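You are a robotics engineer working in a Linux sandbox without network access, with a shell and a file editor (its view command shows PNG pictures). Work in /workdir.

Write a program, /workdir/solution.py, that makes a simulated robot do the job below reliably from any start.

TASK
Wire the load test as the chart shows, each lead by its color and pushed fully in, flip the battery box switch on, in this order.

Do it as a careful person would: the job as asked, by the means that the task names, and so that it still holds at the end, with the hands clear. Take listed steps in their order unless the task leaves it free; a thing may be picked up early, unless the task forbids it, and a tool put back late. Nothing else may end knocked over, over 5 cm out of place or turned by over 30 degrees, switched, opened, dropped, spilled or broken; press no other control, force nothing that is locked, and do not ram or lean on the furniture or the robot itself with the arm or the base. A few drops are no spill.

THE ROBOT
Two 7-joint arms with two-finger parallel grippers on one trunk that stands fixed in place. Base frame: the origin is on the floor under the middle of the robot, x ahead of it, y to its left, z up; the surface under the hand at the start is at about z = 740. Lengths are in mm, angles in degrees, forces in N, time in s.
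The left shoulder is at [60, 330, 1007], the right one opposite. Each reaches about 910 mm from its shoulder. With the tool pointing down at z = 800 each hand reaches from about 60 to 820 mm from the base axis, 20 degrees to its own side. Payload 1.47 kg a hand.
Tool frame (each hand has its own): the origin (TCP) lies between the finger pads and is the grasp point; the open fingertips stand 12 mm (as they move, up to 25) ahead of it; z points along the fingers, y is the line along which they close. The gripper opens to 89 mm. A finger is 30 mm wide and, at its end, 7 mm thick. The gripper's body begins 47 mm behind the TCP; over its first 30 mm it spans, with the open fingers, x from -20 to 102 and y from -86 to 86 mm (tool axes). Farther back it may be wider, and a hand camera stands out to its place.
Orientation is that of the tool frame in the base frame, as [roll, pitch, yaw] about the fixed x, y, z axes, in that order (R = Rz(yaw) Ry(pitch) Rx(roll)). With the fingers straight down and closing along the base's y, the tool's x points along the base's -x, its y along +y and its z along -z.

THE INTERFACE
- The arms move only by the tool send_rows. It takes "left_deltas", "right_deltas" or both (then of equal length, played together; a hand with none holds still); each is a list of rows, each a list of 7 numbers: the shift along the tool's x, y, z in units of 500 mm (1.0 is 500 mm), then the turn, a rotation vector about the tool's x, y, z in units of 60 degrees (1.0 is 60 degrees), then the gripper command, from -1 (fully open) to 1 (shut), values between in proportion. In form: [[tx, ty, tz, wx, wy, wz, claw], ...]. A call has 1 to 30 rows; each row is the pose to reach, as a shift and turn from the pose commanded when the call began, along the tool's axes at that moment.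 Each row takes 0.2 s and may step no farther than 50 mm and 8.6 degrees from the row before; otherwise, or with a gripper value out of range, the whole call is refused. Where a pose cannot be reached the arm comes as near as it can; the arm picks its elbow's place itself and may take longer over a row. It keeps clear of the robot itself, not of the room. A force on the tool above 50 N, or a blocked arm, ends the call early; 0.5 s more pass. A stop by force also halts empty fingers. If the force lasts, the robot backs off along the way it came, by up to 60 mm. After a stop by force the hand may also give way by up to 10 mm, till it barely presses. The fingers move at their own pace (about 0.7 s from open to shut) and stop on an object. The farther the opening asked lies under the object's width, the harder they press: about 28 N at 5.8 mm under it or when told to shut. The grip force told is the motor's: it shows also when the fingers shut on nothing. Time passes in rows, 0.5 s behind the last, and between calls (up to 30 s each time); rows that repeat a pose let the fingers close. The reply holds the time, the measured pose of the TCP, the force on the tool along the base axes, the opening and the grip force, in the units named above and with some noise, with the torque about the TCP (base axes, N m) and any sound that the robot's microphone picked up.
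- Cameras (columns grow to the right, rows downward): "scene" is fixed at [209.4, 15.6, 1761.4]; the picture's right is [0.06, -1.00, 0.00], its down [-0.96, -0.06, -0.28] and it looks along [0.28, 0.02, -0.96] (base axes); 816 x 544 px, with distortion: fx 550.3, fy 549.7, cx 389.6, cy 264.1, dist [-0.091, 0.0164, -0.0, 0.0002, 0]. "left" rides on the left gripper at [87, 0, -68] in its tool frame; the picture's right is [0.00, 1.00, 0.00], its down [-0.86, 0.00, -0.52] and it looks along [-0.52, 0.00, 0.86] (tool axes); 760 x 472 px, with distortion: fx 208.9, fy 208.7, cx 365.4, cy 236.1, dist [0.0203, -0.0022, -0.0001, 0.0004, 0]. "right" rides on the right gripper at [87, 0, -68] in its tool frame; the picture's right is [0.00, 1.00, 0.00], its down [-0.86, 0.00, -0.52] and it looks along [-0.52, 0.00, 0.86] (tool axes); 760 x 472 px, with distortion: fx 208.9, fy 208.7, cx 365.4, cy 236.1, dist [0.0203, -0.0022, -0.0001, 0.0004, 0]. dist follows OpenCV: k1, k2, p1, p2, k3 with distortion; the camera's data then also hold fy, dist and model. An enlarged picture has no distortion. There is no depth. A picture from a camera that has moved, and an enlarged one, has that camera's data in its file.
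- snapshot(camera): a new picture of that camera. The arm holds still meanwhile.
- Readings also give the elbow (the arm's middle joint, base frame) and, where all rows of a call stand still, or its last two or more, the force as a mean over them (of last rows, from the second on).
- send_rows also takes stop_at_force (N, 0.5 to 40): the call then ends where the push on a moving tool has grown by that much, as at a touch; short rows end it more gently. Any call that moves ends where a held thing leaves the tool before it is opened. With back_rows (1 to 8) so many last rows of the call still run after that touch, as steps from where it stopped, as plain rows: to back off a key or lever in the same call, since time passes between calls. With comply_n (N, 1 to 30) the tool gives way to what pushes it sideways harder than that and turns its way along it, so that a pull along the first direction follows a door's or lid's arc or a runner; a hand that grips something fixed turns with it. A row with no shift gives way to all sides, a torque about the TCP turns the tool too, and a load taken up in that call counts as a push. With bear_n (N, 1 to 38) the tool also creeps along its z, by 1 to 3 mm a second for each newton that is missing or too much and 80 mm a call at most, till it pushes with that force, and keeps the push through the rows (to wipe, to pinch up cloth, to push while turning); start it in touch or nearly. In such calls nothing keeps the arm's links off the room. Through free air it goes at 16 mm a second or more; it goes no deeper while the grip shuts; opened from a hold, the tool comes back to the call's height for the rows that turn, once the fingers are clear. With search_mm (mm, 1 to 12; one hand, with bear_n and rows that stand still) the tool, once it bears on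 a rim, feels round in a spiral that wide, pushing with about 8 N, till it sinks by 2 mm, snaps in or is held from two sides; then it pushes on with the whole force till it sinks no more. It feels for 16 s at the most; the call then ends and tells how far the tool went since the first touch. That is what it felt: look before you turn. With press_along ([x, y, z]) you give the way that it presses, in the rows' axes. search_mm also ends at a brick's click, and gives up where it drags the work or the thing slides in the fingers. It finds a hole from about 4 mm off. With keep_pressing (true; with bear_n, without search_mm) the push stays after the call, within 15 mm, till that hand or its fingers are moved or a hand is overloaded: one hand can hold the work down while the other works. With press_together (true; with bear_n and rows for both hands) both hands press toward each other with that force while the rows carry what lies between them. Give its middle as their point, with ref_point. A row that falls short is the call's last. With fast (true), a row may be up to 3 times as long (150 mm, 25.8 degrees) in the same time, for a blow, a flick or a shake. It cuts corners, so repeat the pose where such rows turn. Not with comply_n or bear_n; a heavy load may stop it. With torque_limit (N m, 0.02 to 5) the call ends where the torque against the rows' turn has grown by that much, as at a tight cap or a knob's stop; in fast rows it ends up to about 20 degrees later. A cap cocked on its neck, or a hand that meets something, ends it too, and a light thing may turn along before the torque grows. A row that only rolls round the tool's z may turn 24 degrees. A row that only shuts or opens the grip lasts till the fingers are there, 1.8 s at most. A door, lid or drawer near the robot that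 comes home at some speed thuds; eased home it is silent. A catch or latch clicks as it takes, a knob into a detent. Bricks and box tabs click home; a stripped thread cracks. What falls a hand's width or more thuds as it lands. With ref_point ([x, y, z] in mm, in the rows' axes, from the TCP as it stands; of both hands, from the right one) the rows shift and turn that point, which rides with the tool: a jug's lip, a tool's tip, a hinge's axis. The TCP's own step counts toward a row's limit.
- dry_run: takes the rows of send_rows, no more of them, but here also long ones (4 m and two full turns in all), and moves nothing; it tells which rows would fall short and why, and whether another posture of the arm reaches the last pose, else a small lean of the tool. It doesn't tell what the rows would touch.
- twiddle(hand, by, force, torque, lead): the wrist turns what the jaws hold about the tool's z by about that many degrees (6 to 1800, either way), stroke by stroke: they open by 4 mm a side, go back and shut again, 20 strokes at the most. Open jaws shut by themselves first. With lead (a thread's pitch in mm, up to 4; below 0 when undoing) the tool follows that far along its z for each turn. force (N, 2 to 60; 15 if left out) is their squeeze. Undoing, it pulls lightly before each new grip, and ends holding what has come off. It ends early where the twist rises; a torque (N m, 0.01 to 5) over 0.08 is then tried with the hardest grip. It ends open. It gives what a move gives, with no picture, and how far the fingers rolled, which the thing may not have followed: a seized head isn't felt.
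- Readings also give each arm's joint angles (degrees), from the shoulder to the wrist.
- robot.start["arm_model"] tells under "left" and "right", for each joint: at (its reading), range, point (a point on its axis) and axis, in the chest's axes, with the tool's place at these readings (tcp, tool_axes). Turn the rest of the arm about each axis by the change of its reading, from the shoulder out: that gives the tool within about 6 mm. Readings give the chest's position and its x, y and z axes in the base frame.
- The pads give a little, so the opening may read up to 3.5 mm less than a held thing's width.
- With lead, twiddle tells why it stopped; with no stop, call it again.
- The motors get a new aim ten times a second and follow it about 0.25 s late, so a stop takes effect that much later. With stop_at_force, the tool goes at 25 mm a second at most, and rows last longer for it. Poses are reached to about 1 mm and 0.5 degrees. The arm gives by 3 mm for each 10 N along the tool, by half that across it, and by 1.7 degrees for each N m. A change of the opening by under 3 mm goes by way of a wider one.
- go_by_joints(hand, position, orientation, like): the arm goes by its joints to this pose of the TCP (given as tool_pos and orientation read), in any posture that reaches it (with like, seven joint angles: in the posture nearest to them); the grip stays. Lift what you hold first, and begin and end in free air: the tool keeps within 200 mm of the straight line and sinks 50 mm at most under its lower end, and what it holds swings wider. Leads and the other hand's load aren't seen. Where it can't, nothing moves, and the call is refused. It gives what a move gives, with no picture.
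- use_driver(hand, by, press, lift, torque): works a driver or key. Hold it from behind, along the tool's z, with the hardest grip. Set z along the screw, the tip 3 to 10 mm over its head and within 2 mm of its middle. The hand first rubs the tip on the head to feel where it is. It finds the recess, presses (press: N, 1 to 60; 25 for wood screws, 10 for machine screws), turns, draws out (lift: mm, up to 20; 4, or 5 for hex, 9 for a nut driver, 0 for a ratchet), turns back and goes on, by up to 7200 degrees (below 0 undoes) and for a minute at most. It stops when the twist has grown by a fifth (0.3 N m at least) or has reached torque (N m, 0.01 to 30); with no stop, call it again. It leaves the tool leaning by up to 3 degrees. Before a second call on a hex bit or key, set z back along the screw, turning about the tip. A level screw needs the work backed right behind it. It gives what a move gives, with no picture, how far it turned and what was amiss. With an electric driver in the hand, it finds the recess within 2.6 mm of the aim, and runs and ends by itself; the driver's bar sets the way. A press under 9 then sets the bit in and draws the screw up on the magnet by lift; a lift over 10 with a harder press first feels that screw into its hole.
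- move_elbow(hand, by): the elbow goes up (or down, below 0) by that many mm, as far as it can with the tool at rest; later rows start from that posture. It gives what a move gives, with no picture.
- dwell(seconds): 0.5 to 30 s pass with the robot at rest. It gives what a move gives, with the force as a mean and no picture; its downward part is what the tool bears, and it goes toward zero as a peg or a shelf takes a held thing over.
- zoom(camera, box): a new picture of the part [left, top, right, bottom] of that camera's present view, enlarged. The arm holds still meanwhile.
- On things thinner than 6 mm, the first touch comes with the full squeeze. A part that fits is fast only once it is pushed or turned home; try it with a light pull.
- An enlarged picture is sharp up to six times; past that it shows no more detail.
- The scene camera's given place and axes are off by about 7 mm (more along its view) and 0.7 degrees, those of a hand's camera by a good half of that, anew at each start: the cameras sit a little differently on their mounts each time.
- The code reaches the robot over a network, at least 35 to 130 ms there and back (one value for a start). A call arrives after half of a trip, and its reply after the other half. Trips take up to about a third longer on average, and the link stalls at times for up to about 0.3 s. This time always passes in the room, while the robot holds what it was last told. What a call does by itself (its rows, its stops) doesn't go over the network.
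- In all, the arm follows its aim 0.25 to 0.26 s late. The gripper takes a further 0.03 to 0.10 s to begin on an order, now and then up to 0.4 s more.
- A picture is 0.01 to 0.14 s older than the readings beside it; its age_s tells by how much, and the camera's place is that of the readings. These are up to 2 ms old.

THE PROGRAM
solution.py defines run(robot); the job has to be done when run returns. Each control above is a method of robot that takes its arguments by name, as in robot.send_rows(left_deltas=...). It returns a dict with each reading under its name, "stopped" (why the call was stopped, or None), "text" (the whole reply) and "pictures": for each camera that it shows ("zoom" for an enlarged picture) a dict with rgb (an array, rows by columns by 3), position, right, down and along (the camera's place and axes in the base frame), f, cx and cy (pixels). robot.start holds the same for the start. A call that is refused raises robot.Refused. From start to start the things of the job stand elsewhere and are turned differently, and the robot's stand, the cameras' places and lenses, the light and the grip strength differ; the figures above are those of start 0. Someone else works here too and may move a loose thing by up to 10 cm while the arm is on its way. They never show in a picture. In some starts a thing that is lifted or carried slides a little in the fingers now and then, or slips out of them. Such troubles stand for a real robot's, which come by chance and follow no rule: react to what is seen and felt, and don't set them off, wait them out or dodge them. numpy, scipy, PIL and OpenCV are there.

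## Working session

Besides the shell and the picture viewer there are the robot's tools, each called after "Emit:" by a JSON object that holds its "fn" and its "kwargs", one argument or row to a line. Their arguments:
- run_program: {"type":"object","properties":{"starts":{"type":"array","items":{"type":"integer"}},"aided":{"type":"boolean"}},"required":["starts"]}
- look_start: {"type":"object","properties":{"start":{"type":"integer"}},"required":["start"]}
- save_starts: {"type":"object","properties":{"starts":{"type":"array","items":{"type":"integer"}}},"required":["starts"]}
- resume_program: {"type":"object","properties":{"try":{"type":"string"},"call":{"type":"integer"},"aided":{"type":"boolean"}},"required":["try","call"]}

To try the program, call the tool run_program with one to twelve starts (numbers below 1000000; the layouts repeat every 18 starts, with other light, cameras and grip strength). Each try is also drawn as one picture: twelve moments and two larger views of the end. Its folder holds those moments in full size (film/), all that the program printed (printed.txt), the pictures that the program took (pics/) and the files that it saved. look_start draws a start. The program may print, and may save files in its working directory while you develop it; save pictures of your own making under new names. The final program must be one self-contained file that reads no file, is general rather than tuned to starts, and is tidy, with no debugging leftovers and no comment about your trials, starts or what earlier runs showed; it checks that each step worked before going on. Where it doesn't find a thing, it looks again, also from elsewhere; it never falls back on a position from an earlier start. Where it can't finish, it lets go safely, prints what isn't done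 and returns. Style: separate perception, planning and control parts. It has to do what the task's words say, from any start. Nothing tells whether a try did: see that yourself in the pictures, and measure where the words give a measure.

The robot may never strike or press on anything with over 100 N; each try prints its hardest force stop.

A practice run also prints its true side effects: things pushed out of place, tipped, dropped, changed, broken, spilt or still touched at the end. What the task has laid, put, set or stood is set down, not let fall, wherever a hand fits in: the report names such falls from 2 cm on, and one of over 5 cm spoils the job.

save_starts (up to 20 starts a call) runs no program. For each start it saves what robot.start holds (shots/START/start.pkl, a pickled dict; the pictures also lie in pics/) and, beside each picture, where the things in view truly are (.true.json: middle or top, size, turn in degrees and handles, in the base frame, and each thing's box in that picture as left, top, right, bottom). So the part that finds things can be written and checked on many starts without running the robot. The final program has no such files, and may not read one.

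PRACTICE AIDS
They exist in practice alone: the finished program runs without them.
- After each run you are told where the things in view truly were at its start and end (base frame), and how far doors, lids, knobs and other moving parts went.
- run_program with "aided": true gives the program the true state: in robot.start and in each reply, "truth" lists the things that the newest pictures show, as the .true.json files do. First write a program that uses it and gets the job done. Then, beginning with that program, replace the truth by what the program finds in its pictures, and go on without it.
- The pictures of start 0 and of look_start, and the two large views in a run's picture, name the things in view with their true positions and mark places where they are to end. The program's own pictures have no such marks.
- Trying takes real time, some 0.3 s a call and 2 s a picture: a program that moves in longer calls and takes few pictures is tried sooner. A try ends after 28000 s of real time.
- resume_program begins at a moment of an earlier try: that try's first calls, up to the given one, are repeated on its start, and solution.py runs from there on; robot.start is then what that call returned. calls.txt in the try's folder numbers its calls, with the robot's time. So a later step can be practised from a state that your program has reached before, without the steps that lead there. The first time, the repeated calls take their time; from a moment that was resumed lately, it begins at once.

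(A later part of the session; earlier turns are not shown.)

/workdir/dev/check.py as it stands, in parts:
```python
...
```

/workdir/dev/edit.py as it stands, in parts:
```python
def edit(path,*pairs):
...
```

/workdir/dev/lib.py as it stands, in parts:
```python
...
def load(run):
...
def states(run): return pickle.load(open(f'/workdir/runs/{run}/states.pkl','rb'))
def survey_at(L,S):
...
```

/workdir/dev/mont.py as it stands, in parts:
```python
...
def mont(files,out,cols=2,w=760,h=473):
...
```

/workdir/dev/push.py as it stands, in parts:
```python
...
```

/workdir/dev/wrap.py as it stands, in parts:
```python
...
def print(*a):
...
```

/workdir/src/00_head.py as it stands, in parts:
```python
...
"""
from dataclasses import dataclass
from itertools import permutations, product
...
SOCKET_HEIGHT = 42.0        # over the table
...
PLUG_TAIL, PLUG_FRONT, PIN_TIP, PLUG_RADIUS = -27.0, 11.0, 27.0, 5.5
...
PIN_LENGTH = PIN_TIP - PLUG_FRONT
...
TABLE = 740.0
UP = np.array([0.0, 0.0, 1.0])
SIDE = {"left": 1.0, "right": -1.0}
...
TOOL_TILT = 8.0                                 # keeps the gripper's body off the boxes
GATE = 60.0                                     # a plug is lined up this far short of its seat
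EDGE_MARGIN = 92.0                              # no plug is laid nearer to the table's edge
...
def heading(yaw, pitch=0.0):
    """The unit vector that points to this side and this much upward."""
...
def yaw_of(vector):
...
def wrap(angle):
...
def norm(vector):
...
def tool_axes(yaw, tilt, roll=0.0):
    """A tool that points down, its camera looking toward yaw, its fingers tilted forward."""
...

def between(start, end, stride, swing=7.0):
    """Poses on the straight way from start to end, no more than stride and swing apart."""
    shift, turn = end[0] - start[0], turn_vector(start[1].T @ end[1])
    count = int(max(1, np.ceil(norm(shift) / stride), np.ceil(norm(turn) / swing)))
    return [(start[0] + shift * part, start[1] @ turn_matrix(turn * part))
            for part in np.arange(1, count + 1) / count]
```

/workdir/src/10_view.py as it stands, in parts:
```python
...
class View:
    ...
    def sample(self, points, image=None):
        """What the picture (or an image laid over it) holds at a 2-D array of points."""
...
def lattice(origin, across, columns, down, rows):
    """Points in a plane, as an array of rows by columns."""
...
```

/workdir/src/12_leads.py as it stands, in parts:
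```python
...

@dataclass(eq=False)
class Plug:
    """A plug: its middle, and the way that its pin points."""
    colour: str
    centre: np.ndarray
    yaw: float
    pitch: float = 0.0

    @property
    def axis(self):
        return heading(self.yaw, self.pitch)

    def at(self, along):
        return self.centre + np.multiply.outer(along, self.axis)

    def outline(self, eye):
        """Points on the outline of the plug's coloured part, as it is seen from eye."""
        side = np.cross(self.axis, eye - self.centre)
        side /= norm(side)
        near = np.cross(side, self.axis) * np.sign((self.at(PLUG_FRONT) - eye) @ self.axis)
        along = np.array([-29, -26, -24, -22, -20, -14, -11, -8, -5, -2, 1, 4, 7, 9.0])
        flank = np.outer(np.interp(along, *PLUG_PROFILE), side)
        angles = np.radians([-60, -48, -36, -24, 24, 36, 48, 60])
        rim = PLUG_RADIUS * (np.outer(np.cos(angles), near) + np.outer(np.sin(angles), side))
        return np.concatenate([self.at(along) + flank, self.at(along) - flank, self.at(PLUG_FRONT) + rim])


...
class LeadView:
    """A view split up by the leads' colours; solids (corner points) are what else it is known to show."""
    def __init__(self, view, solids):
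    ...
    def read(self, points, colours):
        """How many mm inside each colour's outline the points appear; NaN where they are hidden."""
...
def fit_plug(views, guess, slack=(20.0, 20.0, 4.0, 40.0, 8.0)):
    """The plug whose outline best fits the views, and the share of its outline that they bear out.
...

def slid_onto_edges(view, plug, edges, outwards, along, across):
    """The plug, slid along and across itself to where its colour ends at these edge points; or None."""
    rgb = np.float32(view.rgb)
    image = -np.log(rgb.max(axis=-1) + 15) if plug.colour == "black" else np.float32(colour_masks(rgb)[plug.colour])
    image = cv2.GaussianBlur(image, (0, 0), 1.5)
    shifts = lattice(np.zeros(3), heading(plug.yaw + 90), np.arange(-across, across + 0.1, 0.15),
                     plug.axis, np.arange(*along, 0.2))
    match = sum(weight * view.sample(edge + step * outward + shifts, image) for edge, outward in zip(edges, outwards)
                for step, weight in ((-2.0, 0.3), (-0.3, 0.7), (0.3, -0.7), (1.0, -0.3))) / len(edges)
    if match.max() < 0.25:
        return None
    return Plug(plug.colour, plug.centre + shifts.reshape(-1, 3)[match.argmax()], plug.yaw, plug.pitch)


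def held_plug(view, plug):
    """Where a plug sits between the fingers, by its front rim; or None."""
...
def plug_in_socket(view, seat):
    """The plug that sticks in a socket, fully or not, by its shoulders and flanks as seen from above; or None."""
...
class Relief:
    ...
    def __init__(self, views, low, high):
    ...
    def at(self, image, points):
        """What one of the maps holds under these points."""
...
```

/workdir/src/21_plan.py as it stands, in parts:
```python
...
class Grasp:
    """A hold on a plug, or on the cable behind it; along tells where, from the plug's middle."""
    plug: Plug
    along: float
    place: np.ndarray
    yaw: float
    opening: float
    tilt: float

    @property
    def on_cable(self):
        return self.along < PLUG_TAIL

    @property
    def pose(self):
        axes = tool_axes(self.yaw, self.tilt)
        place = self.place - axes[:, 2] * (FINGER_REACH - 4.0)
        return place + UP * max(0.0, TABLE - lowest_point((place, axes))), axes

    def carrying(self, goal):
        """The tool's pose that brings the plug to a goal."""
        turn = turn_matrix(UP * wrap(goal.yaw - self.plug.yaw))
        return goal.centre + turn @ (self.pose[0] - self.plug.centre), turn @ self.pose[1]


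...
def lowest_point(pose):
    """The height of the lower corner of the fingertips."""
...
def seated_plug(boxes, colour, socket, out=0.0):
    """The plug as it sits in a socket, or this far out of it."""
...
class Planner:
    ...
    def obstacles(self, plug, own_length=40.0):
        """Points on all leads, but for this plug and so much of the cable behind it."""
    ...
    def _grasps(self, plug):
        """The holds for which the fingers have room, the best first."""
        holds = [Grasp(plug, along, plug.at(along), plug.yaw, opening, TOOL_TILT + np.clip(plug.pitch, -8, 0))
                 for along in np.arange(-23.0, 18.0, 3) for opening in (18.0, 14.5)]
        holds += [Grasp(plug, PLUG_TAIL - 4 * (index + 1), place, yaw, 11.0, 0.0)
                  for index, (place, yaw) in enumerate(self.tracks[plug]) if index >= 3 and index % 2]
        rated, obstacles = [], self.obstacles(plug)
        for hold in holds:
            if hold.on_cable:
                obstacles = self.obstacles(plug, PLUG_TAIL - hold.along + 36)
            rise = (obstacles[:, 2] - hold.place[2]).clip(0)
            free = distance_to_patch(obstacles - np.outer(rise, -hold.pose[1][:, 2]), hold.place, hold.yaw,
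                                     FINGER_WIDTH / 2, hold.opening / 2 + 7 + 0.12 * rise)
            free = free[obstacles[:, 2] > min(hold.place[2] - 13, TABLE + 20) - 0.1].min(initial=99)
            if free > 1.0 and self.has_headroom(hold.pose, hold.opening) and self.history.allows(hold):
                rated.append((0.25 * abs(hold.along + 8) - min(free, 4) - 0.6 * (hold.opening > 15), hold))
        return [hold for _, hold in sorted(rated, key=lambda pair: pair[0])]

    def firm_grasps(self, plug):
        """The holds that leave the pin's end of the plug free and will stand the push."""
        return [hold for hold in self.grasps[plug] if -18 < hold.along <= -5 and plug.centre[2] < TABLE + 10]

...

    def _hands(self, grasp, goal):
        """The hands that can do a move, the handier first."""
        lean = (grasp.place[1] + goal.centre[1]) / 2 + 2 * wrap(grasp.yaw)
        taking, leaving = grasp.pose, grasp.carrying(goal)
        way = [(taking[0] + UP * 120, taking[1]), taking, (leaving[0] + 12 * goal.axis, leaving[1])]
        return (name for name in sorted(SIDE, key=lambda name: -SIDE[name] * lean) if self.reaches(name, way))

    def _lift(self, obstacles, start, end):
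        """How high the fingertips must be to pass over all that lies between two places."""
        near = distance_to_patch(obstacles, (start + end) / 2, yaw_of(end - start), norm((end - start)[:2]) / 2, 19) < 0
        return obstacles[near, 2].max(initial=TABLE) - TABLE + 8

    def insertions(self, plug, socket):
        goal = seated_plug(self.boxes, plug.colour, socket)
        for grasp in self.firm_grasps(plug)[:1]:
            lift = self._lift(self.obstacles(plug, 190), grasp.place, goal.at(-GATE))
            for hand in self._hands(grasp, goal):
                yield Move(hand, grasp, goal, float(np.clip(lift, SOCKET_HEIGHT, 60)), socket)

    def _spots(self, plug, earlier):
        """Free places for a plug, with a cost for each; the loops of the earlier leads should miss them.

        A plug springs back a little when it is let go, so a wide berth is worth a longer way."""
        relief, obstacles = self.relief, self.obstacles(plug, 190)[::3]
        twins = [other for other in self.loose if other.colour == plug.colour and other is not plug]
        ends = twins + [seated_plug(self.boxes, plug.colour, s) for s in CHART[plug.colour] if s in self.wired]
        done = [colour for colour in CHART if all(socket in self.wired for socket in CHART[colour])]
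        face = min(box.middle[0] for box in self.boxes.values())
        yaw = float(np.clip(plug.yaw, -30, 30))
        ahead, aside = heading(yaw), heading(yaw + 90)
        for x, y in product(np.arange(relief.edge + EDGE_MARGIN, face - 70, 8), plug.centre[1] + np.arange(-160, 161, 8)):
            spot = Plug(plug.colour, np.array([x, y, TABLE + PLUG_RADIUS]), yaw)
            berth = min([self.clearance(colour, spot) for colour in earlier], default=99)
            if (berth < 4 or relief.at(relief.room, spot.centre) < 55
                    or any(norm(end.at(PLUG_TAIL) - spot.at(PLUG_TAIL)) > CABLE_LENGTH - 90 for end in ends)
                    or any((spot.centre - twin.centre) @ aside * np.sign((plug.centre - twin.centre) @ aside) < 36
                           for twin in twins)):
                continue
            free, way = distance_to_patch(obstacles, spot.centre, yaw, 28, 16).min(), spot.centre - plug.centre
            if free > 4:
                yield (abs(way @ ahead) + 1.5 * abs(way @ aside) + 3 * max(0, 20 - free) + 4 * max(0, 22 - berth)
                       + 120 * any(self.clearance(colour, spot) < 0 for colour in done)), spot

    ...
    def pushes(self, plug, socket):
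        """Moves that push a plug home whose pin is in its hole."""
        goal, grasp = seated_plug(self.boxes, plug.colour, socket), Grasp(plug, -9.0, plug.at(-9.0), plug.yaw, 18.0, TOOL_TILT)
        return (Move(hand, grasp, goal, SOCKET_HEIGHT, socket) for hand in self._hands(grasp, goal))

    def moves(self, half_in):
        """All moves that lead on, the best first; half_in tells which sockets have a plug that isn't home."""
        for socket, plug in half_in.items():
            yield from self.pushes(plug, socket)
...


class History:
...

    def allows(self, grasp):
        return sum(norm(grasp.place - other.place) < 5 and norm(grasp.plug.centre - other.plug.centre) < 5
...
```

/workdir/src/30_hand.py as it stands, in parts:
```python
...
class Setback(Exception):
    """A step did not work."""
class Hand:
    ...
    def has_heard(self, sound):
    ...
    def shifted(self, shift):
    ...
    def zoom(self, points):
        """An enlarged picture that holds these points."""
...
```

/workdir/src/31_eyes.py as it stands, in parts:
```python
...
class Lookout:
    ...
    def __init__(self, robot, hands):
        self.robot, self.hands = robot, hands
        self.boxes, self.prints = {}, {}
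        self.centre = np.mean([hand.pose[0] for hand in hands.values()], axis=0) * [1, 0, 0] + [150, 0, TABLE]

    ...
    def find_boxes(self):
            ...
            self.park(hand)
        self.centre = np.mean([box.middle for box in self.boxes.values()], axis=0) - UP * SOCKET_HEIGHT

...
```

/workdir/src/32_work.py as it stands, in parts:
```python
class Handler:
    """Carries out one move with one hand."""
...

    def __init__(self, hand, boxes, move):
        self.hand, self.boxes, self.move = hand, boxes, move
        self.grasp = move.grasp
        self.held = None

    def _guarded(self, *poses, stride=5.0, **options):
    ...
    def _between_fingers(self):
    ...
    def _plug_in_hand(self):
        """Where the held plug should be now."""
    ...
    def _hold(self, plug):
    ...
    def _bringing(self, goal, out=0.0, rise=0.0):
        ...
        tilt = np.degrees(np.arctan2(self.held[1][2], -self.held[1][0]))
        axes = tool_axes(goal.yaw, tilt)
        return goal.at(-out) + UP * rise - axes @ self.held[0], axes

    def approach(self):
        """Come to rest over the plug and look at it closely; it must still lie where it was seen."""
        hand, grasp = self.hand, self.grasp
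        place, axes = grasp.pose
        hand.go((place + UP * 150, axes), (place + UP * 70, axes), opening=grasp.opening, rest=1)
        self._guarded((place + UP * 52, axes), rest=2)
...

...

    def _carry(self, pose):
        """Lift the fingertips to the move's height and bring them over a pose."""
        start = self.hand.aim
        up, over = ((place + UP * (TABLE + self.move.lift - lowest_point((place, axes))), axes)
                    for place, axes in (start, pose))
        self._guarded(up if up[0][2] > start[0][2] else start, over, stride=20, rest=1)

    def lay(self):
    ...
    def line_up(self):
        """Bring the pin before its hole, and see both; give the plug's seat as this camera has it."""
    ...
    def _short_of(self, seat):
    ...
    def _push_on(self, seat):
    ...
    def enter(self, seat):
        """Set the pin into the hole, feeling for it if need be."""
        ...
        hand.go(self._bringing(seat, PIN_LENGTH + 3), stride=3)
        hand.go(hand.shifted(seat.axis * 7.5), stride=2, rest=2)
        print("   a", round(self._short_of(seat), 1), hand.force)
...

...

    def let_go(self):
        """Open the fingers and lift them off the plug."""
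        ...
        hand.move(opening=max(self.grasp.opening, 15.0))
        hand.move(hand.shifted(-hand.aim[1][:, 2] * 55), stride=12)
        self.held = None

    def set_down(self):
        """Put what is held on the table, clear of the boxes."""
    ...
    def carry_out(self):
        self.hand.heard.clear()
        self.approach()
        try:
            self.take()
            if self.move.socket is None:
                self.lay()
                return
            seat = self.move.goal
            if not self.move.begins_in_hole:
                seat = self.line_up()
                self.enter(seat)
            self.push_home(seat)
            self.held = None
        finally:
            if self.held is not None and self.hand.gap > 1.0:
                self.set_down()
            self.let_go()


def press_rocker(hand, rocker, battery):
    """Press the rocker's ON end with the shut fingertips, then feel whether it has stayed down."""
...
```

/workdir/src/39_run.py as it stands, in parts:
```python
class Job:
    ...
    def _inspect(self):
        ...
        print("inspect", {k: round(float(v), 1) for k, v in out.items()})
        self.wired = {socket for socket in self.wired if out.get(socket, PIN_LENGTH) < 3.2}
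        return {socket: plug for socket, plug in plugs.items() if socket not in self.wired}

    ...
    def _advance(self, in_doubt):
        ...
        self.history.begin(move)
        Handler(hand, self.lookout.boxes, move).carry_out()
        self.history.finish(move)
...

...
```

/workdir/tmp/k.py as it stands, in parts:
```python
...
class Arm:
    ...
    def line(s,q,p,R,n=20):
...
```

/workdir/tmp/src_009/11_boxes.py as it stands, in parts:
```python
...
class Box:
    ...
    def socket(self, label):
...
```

```bash
cd /workdir && python dev/push.py '010*' | cut -c1-220; cat > tmp/a.py <<'E'
import re,glob,numpy as np
o=[]
for f in sorted(glob.glob('/workdir/runs/010*/out.txt')):
    for blk in open(f).read().split('== ')[1:]:
        b=re.findall(r"   b (-?[\d.]+) \[ *(-?[\d.]+) +(-?[\d.]+) +(-?[\d.]+) *\] \[(.*?)\]",blk)
        if b and 'snap' in b[0][4]: o.append(' '.join(f"{x[0]}:{-float(x[1]):.0f}" for x in b))
print(len(o)); print(' | '.join(o))
E
python tmp/a.py; python - <<'E'
import json,glob
for s in (13,14):
    T=json.load(open(glob.glob(f'/workdir/shots/{s}/pics/*scene.true.json')[0]))
    T=T if isinstance(T,list) else T.get('things',T)
    print([ {k:v for k,v in t.items() if k not in('box',)} for t in T if 'plug' not in t['name'] and 'lead' not in t['name'] and 'socket' not in t['name']][:8])
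E
```

```text
010_start57 2 r ('converter', 'IN-') [-0.2  0.3 -0. ] 3.4:-18,-5,4 -0.7:-14,-2,2*
010_start57 10 l ('ammeter', 'OUT') [ 0.21 -0.29 -0.  ] -0.7:-8,-2,2 -2.8:-10,-1,4* -4.4:-10,-1,3* -5.7:-10,-1,2* -8.4:-7,-2,0* -10.2:-10,-1,3* -12.6:-7,-2,-0* -13.4:-10,-1,2*
010_start59 14 l ('battery', '-') [-1.2   0.44  0.01] -1.5:-8,-1,1 -3.5:-8,-1,1* -3.7:-16,1,6*
010_start62 13 l ('ammeter', 'OUT') [ 0.8   0.15 -0.  ] -2.5:-1,-0,3 -4.6:-2,-0,3 -6.0:-2,-0,3 -8.7:-2,-0,3 -10.5:-2,0,4 -12.8:-3,0,5 -14.7:-3,1,5 -16.5:-4,-1,5
010_start64 17 l ('ammeter', 'OUT') [ 1.83 -0.66 -0.01] -1.9:-8,-1,1 -3.7:-9,-0,2 -5.9:-8,-1,2 -7.4:-7,-2,-0 -9.1:-9,-2,1 -10.6:-11,-2,2* -11.7:-13,-1,3* -11.7:-15,0,3*
010_start67 2 l ('converter', 'IN-') [-0.41 -0.12 -0.  ] 3.8:-18,1,3 1.2:-19,1,5 -2.5:-15,2,3*
010_start67 4 l ('ammeter', 'OUT') [ 0.81 -0.12 -0.  ] 0.1:-9,-0,3 -2.6:-8,-1,1 -4.1:-9,-2,3 -5.7:-8,-1,2 -7.9:-8,-0,2 -10.7:-8,-1,1 -13.4:-7,-1,1 -14.2:-9,-0,2
010_start68 6 l ('converter', 'IN-') [-0.4   0.16  0.  ] 3.5:-19,2,2 3.1:-23,3,3 -0.0:-19,0,2 -1.3:-21,2,3*
010_start68 23 r ('converter', 'OUT-') [0.82 1.03 0.  ] -2.4:-10,-3,1 -4.6:-11,-4,2* -4.6:-13,-4,2*
010_start68 27 l ('ammeter', 'OUT') [ 1.8   0.11 -0.  ] -1.3:-9,1,3 -2.9:-9,0,2 -4.7:-9,-0,3 -5.8:-10,-0,3 -8.7:-9,-1,2 -10.3:-10,-0,4 -13.7:-10,-1,4 -14.1:-12,-2,4
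010_start71 8 l ('converter', 'OUT-') [0.84 0.16 0.  ] -0.5:-8,3,1 -2.4:-8,3,2* -4.2:-8,2,2* -5.3:-9,2,2* -7.4:-8,1,1* -8.3:-11,2,3* -11.0:-9,-0,1* -13.1:-9,-1,0*
56
-0.0:15 | 0.2:14 | -0.4:11 -0.5:14 | 0.3:14 | -0.3:8 -0.7:11 -2.9:11 -3.1:16 | -0.3:13 | -0.5:11 -0.5:14 | 1.3:11 1.2:16 | -1.6:8 -1.7:12 -1.8:16 | -0.7:9 -0.6:14 | 1.0:14 | -0.6:10 -0.7:15 | -0.7:9 -0.7:12 -0.8:17 | 0.2:11 0.0:15 | -0.3:8 -1.7:9 -3.2:10 -5.5:10 -7.3:10 -9.0:10 -11.0:10 -12.9:9 | -0.7:10 -0.7:13 -1.8:14 | -0.2:11 -1.2:14 | -0.7:10 -0.8:14 | -0.8:12 -0.8:16 | -1.0:9 -1.1:13 -2.1:15 | -2.1:9 -2.1:11 -4.9:10 -7.0:10 -8.5:10 -12.0:8 -14.1:8 -16.5:10 | -1.7:9 -1.8:12 -1.8:15 | -0.1:11 -0.8:14 | 1.3:16 | -0.6:10 -1.3:14 | -0.7:8 -2.2:9 -2.6:12 -2.6:18 | -0.3:10 -0.3:11 -0.4:16 | 0.8:16 | -2.6:9 -4.0:8 -5.0:9 -5.9:10 -7.2:11 -7.3:15 | -0.0:14 | -1.5:12 -3.3:12 -5.7:12 -6.4:14 | -0.4:12 -0.5:16 | 0.8:10 0.7:15 | 0.1:14 | -0.5:12 -2.2:11 -2.3:15 | -1.5:8 -1.5:11 -2.5:13 -3.8:14 | -1.0:8 -3.4:9 -5.9:9 -7.5:8 -8.1:13 -8.2:16 | 0.1:12 -0.0:16 | -0.1:14 | -1.0:8 -0.9:12 -1.0:17 | -0.3:12 -0.5:17 | 0.2:15 | 0.4:12 0.2:16 | 0.3:14 | -1.5:8 -1.6:12 -4.0:13 | -0.4:10 -0.4:17 | -1.7:9 -3.1:9 -5.5:10 -5.5:12 -5.5:19 | -0.5:14 | -1.6:8 -3.0:9 -3.9:10 -5.2:10 -6.9:10 -7.9:11 -10.6:8 -13.3:8 | 0.2:16 | -1.2:8 -2.6:10 -3.5:11 -5.1:12 -7.2:11 -7.3:14 | -0.2:13 | -1.7:8 -2.2:13 | -0.8:9 -0.8:13 | -0.6:8 -2.3:10 -2.3:14 | -0.8:8 -1.1:12 -1.4:16
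[{'name': 'battery box switch', 'centre': [633.0, 336.0, 827.0], 'handles': [[633.0, 328.0, 833.0]], 'moves': 'turns', 'axis': [1.0, -0.02, 0.0], 'pivot': [633.0, 336.0, 825.0], 'now': -12.0, 'shut_open': [-12.0, 12.0]}]
[{'name': 'battery box switch', 'centre': [714.0, 227.0, 827.0], 'handles': [[715.0, 219.0, 833.0]], 'moves': 'turns', 'axis': [1.0, 0.08, 0.0], 'pivot': [714.0, 226.0, 825.0], 'now': -12.0, 'shut_open': [-12.0, 12.0]}]
```

```bash
cd /workdir && cat > tmp/a.py <<'E'
exec(open('/workdir/dev/lib.py').read())
ims=[]
for run in ('010_start68','010_start57'):
    L=load(run); S=states(run)[0]
    I,boxes,V=survey_at(L,S)
    for n,b in boxes.items():
        v=min([V[k].view for k in (0,1,3,4)],key=lambda v:abs(v.place[1]-b.middle[1]))
        P=lattice(b.middle-UP*42,-b.leftward,np.arange(-100,100,.5),UP,np.arange(160,-10,-.5))
        im=np.uint8(v.sample(P)).copy()
        for z in range(0,160,10): cv2.line(im,(0,int((160-z)*2)),(30 if z%50 else 60,int((160-z)*2)),(255,0,0),1)
        ims.append(im)
mont(ims,'/workdir/tmp/m.png',4,400,340)
E
python tmp/a.py; cat dev/e6.py; sed -n 1,76p dev/e5.py | head -5
```

```text
def run(robot):
    r=robot.start
    def rep(k): print(k,r['t'],r['left_tool_pos'],r['left_orientation'],r.get('left_mean force',r['left_wrist_force']),r['left_ft_torque'],'snap' if 'snap' in r['text'] else '',r['stopped'] or '')
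    A=Rotation.from_euler('xyz',r['left_orientation'],degrees=True).as_matrix(); d=A.T@heading(2.1); s=A.T@heading(92.1); u=A.T@UP
    r=robot.send_rows(left_deltas=[[*map(float,d*k/500),0,0,0,1] for k in (2,4,6,8.5,8.5,8.5)]); rep('in')
    for k in range(6):
        dz=np.clip((r['left_mean force'][2]-7)*0.35,-1.8,1.8)
        r=robot.send_rows(left_deltas=[[*map(float,(d*2.2+u*dz)/500),0,0,0,1]]*3); rep(k)
        if 'snap' in r['text']: break
def viewing_pose(point, yaw, tilt, distance, roll=0.):
    axes = tool_axes(yaw, tilt, roll)
    sight = np.array([-np.sin(np.radians(45)), 0, np.cos(np.radians(45))])
    return point - axes @ (HAND_CAMERA + distance * sight), axes
def run(robot):
```

View /workdir/tmp/m.png

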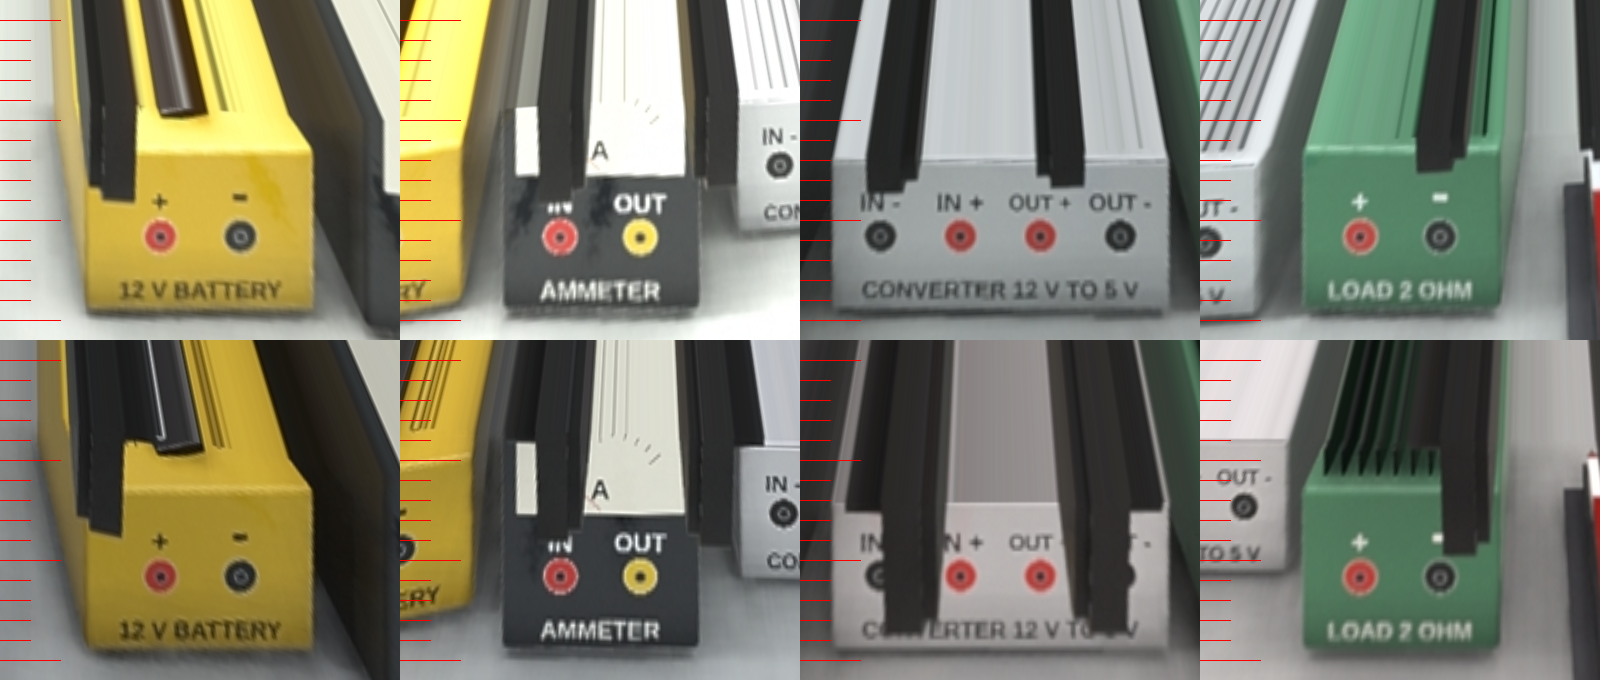

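```bash
cd /workdir && cat > tmp/e.py <<'E'
exec(open('/workdir/dev/edit.py').read())
edit('src/00_head.py',('''GATE = 60.0 ''','''TOOL_ROLL = {("battery", "-"): -12.0, ("converter", "IN-"): 18.0}       # and off the tall ammeter beside these
HOVER = 120.0                                   # a hand comes down on a plug from this height
BOX_LEEWAY = 44.0                               # no box is pushed farther from its place
GATE = 60.0 '''))
edit('src/21_plan.py',
('''    tilt: float

''','''    tilt: float
    roll: float = 0.0

'''),
('''        axes = tool_axes(self.yaw, self.tilt)
''','''        axes = tool_axes(self.yaw, self.tilt, self.roll)
'''),
(('''    def carrying(self, goal):''','''@dataclass
class Move'''),'''    @property
    def held(self):
        """The plug as it lies once the fingers have shut: they turn it their way."""
        if self.on_cable:
            return self.plug
        centre = self.place - self.along * heading(self.yaw, self.plug.pitch)
        return Plug(self.plug.colour, centre, self.yaw, self.plug.pitch)

    def carrying(self, goal, roll=0.0):
        """The tool's pose that brings the plug to a goal."""
        place, axes = self.pose
        turned = tool_axes(self.yaw + goal.yaw - self.held.yaw, self.tilt, roll)
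        return goal.centre + turned @ axes.T @ (place - self.held.centre), turned


'''),
('''    @property
    def begins_in_hole(self):''','''    @property
    def roll(self):
        return TOOL_ROLL.get(self.socket, 0.0)

    @property
    def begins_in_hole(self):'''),
(('''        """The holds for which the fingers have room''','''        holds += [Grasp(plug, PLUG_TAIL - 4'''),
'''        """The holds for which the fingers have room, the best first.

        A plug that points far to one side may be taken askew, which spares the wrist some of the turn."""
        tilt = TOOL_TILT + np.clip(plug.pitch, -8, 0)
        holds = [Grasp(plug, along, plug.at(along), plug.yaw, opening, tilt)
                 for along in np.arange(-23.0, 18.0, 3) for opening in (18.0, 14.5)]
        holds += [Grasp(plug, -8.0, plug.at(-8.0), plug.yaw - np.sign(plug.yaw) * skew, 18 + 0.55 * skew, tilt)
                  for skew in (12.0, 24.0) if abs(plug.yaw) > 35]
'''),
('''                rated.append((0.25 * abs(hold.along + 8) - min(free, 4) - 0.6 * (hold.opening > 15), hold))
''','''                skew = abs(wrap(hold.held.yaw - plug.yaw))
                rated.append((0.25 * abs(hold.along + 8) - min(free, 4) - 0.6 * (hold.opening > 15) + skew / 2, hold))
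'''),
('-18 < hold.along <= -5','-14 <= hold.along <= -5'),
(('''    def _hands(self, grasp, goal):''','''    def _lift('''),'''    def _doable(self, grasp, goal, lift, socket=None):
        """The move, once for each hand that can do it, the handier first."""
        lean = (grasp.place[1] + goal.centre[1]) / 2 + 2 * wrap(grasp.yaw)
        for hand in sorted(SIDE, key=lambda name: -SIDE[name] * lean):
            move = Move(hand, grasp, goal, lift, socket)
            taking, leaving = grasp.pose, grasp.carrying(goal, move.roll)
            if self.reaches(hand, [raised(taking, HOVER), taking, (leaving[0] + 12 * goal.axis, leaving[1])]):
                yield move

'''),
(('''        for grasp in self.firm_grasps(plug)[:1]:''','''    def _spots('''),'''        for grasp in self.firm_grasps(plug):
            lift = self._lift(self.obstacles(plug, 190), grasp.place, goal.at(-GATE))
            yield from self._doable(grasp, goal, float(np.clip(lift, SOCKET_HEIGHT, 60)), socket)

'''),
('''            if free > 4:
                yield (abs(way @ ahead) + 1.5 * abs(way @ aside) + 3 * max(0, 20 - free) + 4 * max(0, 22 - berth)
''','''            if free > 4 and norm(way[:2]) > 20:
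                yield (abs(way @ ahead) + 1.5 * abs(way @ aside) + 3 * max(0, 20 - free) + 4 * max(0, 22 - berth)
                       + 3 * sum(max(0, abs(end.centre[1] - y) - 150) for end in ends)
'''),
('''        A plug springs back a little when it is let go, so a wide berth is worth a longer way."""''',
'''        A plug springs back a little when it is let go, so a wide berth is worth a longer way.
        Far to the side of its twin, it would swing round."""'''),
('''                    for hand in self._hands(grasp, goal):
                        yield Move(hand, grasp, goal, lift if pinned or grasp.on_cable else max(lift, 18.0))
''','''                    yield from self._doable(grasp, goal, lift if pinned or grasp.on_cable else max(lift, 18.0))
'''),
(('''        goal, grasp = seated_plug(self.boxes, plug.colour, socket), Grasp''','''    def moves('''),'''        for along in (-9.0, -13.0):
            grasp = Grasp(plug, along, plug.at(along), plug.yaw, 22.0, TOOL_TILT, TOOL_ROLL.get(socket, 0.0))
            if self.history.allows(grasp, 3.0):
                yield from self._doable(grasp, seated_plug(self.boxes, plug.colour, socket), SOCKET_HEIGHT, socket)

'''),
(('''    def allows(self, grasp):''',None),'''    def allows(self, grasp, nearness=7.0):
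        return sum(norm(grasp.plug.centre - other.plug.centre) < 5 and abs(grasp.along - other.along) < nearness
                   and abs(wrap(grasp.yaw - other.yaw)) < 7 for other in self.failed) < 2


'''))
edit('src/00_head.py',('''def between(start''','''def raised(pose, height):
    return pose[0] + UP * height, pose[1]


def between(start'''))
edit('src/32_work.py',
('''    def __init__(self, hand, boxes, move):
        self.hand, self.boxes, self.move = hand, boxes, move
        self.grasp = move.grasp
        self.held = None
''','''    def __init__(self, hand, lookout, move):
        self.hand, self.boxes, self.homes, self.move = hand, lookout.boxes, lookout.homes, move
        self.grasp = move.grasp
        self.held = None        # the plug's middle and axis, in the tool's frame
        self.in_hole = move.begins_in_hole
'''),
('tool_axes(goal.yaw, tilt)','tool_axes(goal.yaw, tilt, self.move.roll)'),
(('''        place, axes = grasp.pose
        hand.go((place + UP * 150''','''    def _carry('''),'''        hand.go(raised(grasp.pose, HOVER), raised(grasp.pose, 70), opening=grasp.opening, rest=1)
        self._guarded(raised(grasp.pose, 52), rest=2)
        hand.aim = hand.pose
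        view = hand.zoom(grasp.place + np.outer((-40, 50), heading(grasp.yaw)))
        if self.in_hole:
            plug = plug_in_socket(view, self.move.goal)
        else:
            leads = LeadView(view, hand.fingers + [box.bulk for box in self.boxes.values()])
            plug = lead_at(leads, grasp.plug, grasp.place, grasp.yaw) if grasp.on_cable else plug_near(leads, grasp.plug)
        print("   close", plug and (plug.centre - grasp.plug.centre, round(wrap(plug.yaw - grasp.plug.yaw), 1)))
        if plug is None or norm(plug.centre - grasp.plug.centre) > 6 or abs(wrap(plug.yaw - grasp.plug.yaw)) > 8:
            raise Setback("the lead is no longer where it was seen")
        if not (grasp.on_cable or self.in_hole):
            self.grasp = replace(grasp, plug=plug, place=plug.at(grasp.along), yaw=grasp.yaw + plug.yaw - grasp.plug.yaw)

    def take(self):
        """Lower the fingers round the plug, feel that nothing lies under them, and shut them."""
        hand, grasp = self.hand, self.grasp
        if lowest_point(grasp.pose) > TABLE + 2.5:
            self._guarded(grasp.pose, rest=1)
        else:
            self._guarded(raised(grasp.pose, 9))
            hand.move(raised(grasp.pose, -5), stride=1.5, stop_at_force=self.GUARD)
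            print("   touch", round(lowest_point(hand.pose) - TABLE, 1), hand.force)
            if lowest_point(hand.pose) > TABLE + 1.8:
                raise Setback("something lies under a finger")
            hand.go(hand.shifted(UP * (0.7 if grasp.on_cable else 1.2)))
        hand.go(opening=0, rest=1)
        print("   gap", hand.gap, round(wrap(grasp.yaw - grasp.plug.yaw)))
        if not (1.0 < hand.gap < 9.5 if grasp.on_cable else 8.5 < hand.gap < 12.5):
            raise Setback(f"the fingers shut to {hand.gap:.1f} mm")
        self._hold(grasp.held if grasp.on_cable or self.in_hole else replace(grasp.held, yaw=yaw_of(-hand.pose[1][:, 0])))
        if self.move.socket and not self.in_hole:
            plug = held_plug(self._between_fingers(), self._plug_in_hand())
            if plug is None or norm(plug.centre - grasp.held.centre) > 4:
                raise Setback("the plug doesn't sit well in the fingers")
            self._hold(plug)

'''),
('''        up, over = ((place + UP * (TABLE + self.move.lift - lowest_point((place, axes))), axes)
                    for place, axes in (start, pose))
''','''        up, over = (raised(end, TABLE + self.move.lift - lowest_point(end)) for end in (start, pose))
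'''),
(('''        hand.go(hand.shifted(seat.axis * 7.5)''','''    def let_go('''),'''        hand.go(hand.shifted(seat.axis * 8.5), stride=2, rest=2)
        print("   a", round(self._short_of(seat), 1), hand.force)
        if self._short_of(seat) > PIN_LENGTH - 3.3 and self._push_on(seat) > 4:
            touch = self._short_of(seat)
            hand.move(rest=1, bear_n=10, search_mm=5, press_along=(hand.aim[1].T @ seat.axis).tolist())
            print("   s", round(self._short_of(seat), 1), hand.force, hand.reading["stopped"])
            if self._short_of(seat) > touch - 1.8:
                raise Setback("the pin didn't find its hole")
        self.in_hole = True

    def push_home(self, seat):
        """Let the hole guide the pin in, then push till the plug snaps in.

        A box that stands free may slide first, at the most to the rail behind it."""
        hand, name = self.hand, self.move.socket[0]
        leeway = BOX_LEEWAY - (self.boxes[name].middle - self.homes[name].middle) @ seat.axis
        hand.go(hand.shifted(seat.axis * max(self._short_of(seat) - 4, 0.5)), stride=2, rest=1, comply_n=3)
        hand.aim = hand.pose
        hand.go(hand.shifted(seat.axis * (max(self._short_of(seat), 0) + 3.5)), stride=8, rest=2)
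        print("   b", round(self._short_of(seat), 1), hand.force, hand.heard, hand.gap)
        while not hand.has_heard("snap") and hand.gap > 8.5 and self._push_on(seat) < 22:
            if -self._short_of(seat) > leeway:
                raise Setback("the box gives way")
            hand.go(hand.shifted(-seat.axis * 3), hand.shifted(seat.axis * 4), stride=8, rest=2)
            print("   b", round(self._short_of(seat), 1), hand.force, hand.heard, hand.gap)
        if not (hand.has_heard("snap") or self.move.begins_in_hole and self._push_on(seat) >= 22):
            raise Setback("the plug didn't snap in")
        if self._push_on(seat) < 13:
            hand.go(hand.shifted(seat.axis * 1.5), rest=1)

'''),
(('''        self.hand.heard.clear()''','''def press_rocker'''),'''        self.hand.heard.clear()
        self.approach()
        try:
            self.take()
            if self.move.socket is None:
                self.lay()
            elif self.in_hole:
                self.push_home(self.move.goal)
            else:
                seat = self.line_up()
                self.enter(seat)
                self.push_home(seat)
        finally:
            if self.held is not None and self.hand.gap > 1.0 and not self.in_hole:
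                self.set_down()
            self.let_go()


'''),
('''stride=12)
        self.held = None
''','''stride=12)
'''))
edit('src/00_head.py',('import dataclass','import dataclass, replace'))
edit('src/12_leads.py',('''def slid_onto_edges(''','''def plug_near(view, guess):
    """The loose plug that a close view shows at a guess; or None."""
    plug, borne_out = fit_plug([view], guess, (10, 10, 0.3, 20, 1))
    return plug if borne_out >= 0.5 else None


def lead_at(view, plug, place, yaw):
    """The plug, if a close view shows its cable running through a place; else None."""
    stretch = place + np.outer(np.arange(-14, 6), heading(yaw))
    return plug if np.mean(view.read(stretch[None], [plug.colour]) > -1.5) >= 0.4 else None


def slid_onto_edges('''))
edit('src/31_eyes.py',('self.boxes, self.prints = {}, {}','self.boxes, self.homes, self.prints = {}, {}, {}'),
('''        self.centre = np.mean([box.middle for box in self.boxes.values()], axis=0) - UP''','''        self.homes = dict(self.boxes)
        self.centre = np.mean([box.middle for box in self.boxes.values()], axis=0) - UP'''))
edit('src/39_run.py',('Handler(hand, self.lookout.boxes, move)','Handler(hand, self.lookout, move)'),('PIN_LENGTH) < 3.2}','PIN_LENGTH) < 1.8}'))
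E
python tmp/e.py; python dev/check.py; python dev/replan.py 010_start68 6,12; python dev/replan.py 010_start62 2,5,13;  python dev/replan.py 010_start64 14,20; grep -c . runs/010_start67/out.txt; grep -h "   a " runs/010*/out.txt | awk '{print $2}' | sort -n | tr '\n' ' '; grep -h "   s " runs/010*/out.txt
```

```text
undefined {'note', 'trouble'}
used once ['run']
attrs {'sort', 'fromkeys', 'fun', 'ravel', 'astype', 'get', 'solve', 'tolist', 'as_rotvec', 'items', 'split', 'append', 'mean', 'go_by_joints', 'startswith', 'clip', 'add', 'as_euler', 'update', 'as_matrix', 'send_rows', 'lstsq', 'outer', 'setdefault', 'T', 'Refused', 'argmax', 'remove', 'reshape'}
long lines [326, 596, 786, 854, 918, 1048, 1114, 1291, 1296, 1314, 1339, 1486, 1538] 1545
6 [('black', 'red', 'yellow', 'orange', 'blue')] ('right', 'black', ('converter', 'IN-'), [636.0, 95.0], -8.0, 18.0, [64.0, -98.0, 36.0], 42.0) 4.9+0.0
12 [('red', 'yellow', 'orange', 'blue')] ('left', 'red', ('ammeter', 'IN'), [577.0, -3.0], -8.0, 24.6, [103.0, 108.0, 36.0], 42.0) 3.8+0.1
2 [('black', 'red', 'yellow', 'blue', 'orange')] ('right', 'black', ('converter', 'IN-'), [600.0, 33.0], -8.0, 18.0, [93.0, -80.0, 36.0], 42.0) 4.7+0.0
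5 [('red', 'yellow', 'blue', 'orange')] ('right', 'red', ('ammeter', 'IN'), [570.0, -43.0], -14.0, 18.0, [129.0, 110.0, 36.0], 42.0) 4.3+0.1
13 [('red', 'yellow', 'orange')] ('right', 'red', ('ammeter', 'IN'), [560.0, -42.0], -14.0, 18.0, [139.0, 109.0, 36.0], 42.0) 3.8+0.1
14 [('red', 'yellow')] ('left', 'red', ('ammeter', 'IN'), [350.0, 178.0], -8.0, 31.200000000000003, [238.0, 37.0, 36.0], 42.0) 3.4+0.1
20 [('red',)] ('left', 'red', ('ammeter', 'IN'), [378.0, 157.0], -8.0, 31.200000000000003, [218.0, 56.0, 36.0], 42.0) 2.8+0.2
463
10.6 10.8 10.8 10.8 10.9 10.9 11.0 11.0 11.2 11.2 11.3 11.3 11.4 11.4 11.5 11.5 11.5 11.5 11.5 11.6 11.6 11.6 11.7 11.7 11.7 11.7 11.7 11.7 11.7 11.8 11.8 11.8 11.9 11.9 11.9 11.9 11.9 11.9 12.0 12.0 12.0 12.0 12.0 12.0 12.1 12.1 12.1 12.2 12.2 12.2 12.2 12.3 12.4 12.4 12.4 12.4 12.5 12.5 12.5 12.5 12.8 12.8 12.8 12.9 13.3 13.4 15.6    s 5.9 [-5.74  1.35  1.29] stopped in row 2 (left hand): it sank and bears again, or is held from two sides; the commanded pose is now the measured one
```

```bash
cd /workdir && cat src/*.py dev/wrap.py > solution.py && python -c "import ast;ast.parse(open('solution.py').read())" && df -h /workdir | tail -1 && du -sh runs
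```

```text
/dev/vda        252G  4.5G   77G   6% /
3.0G	runs
```

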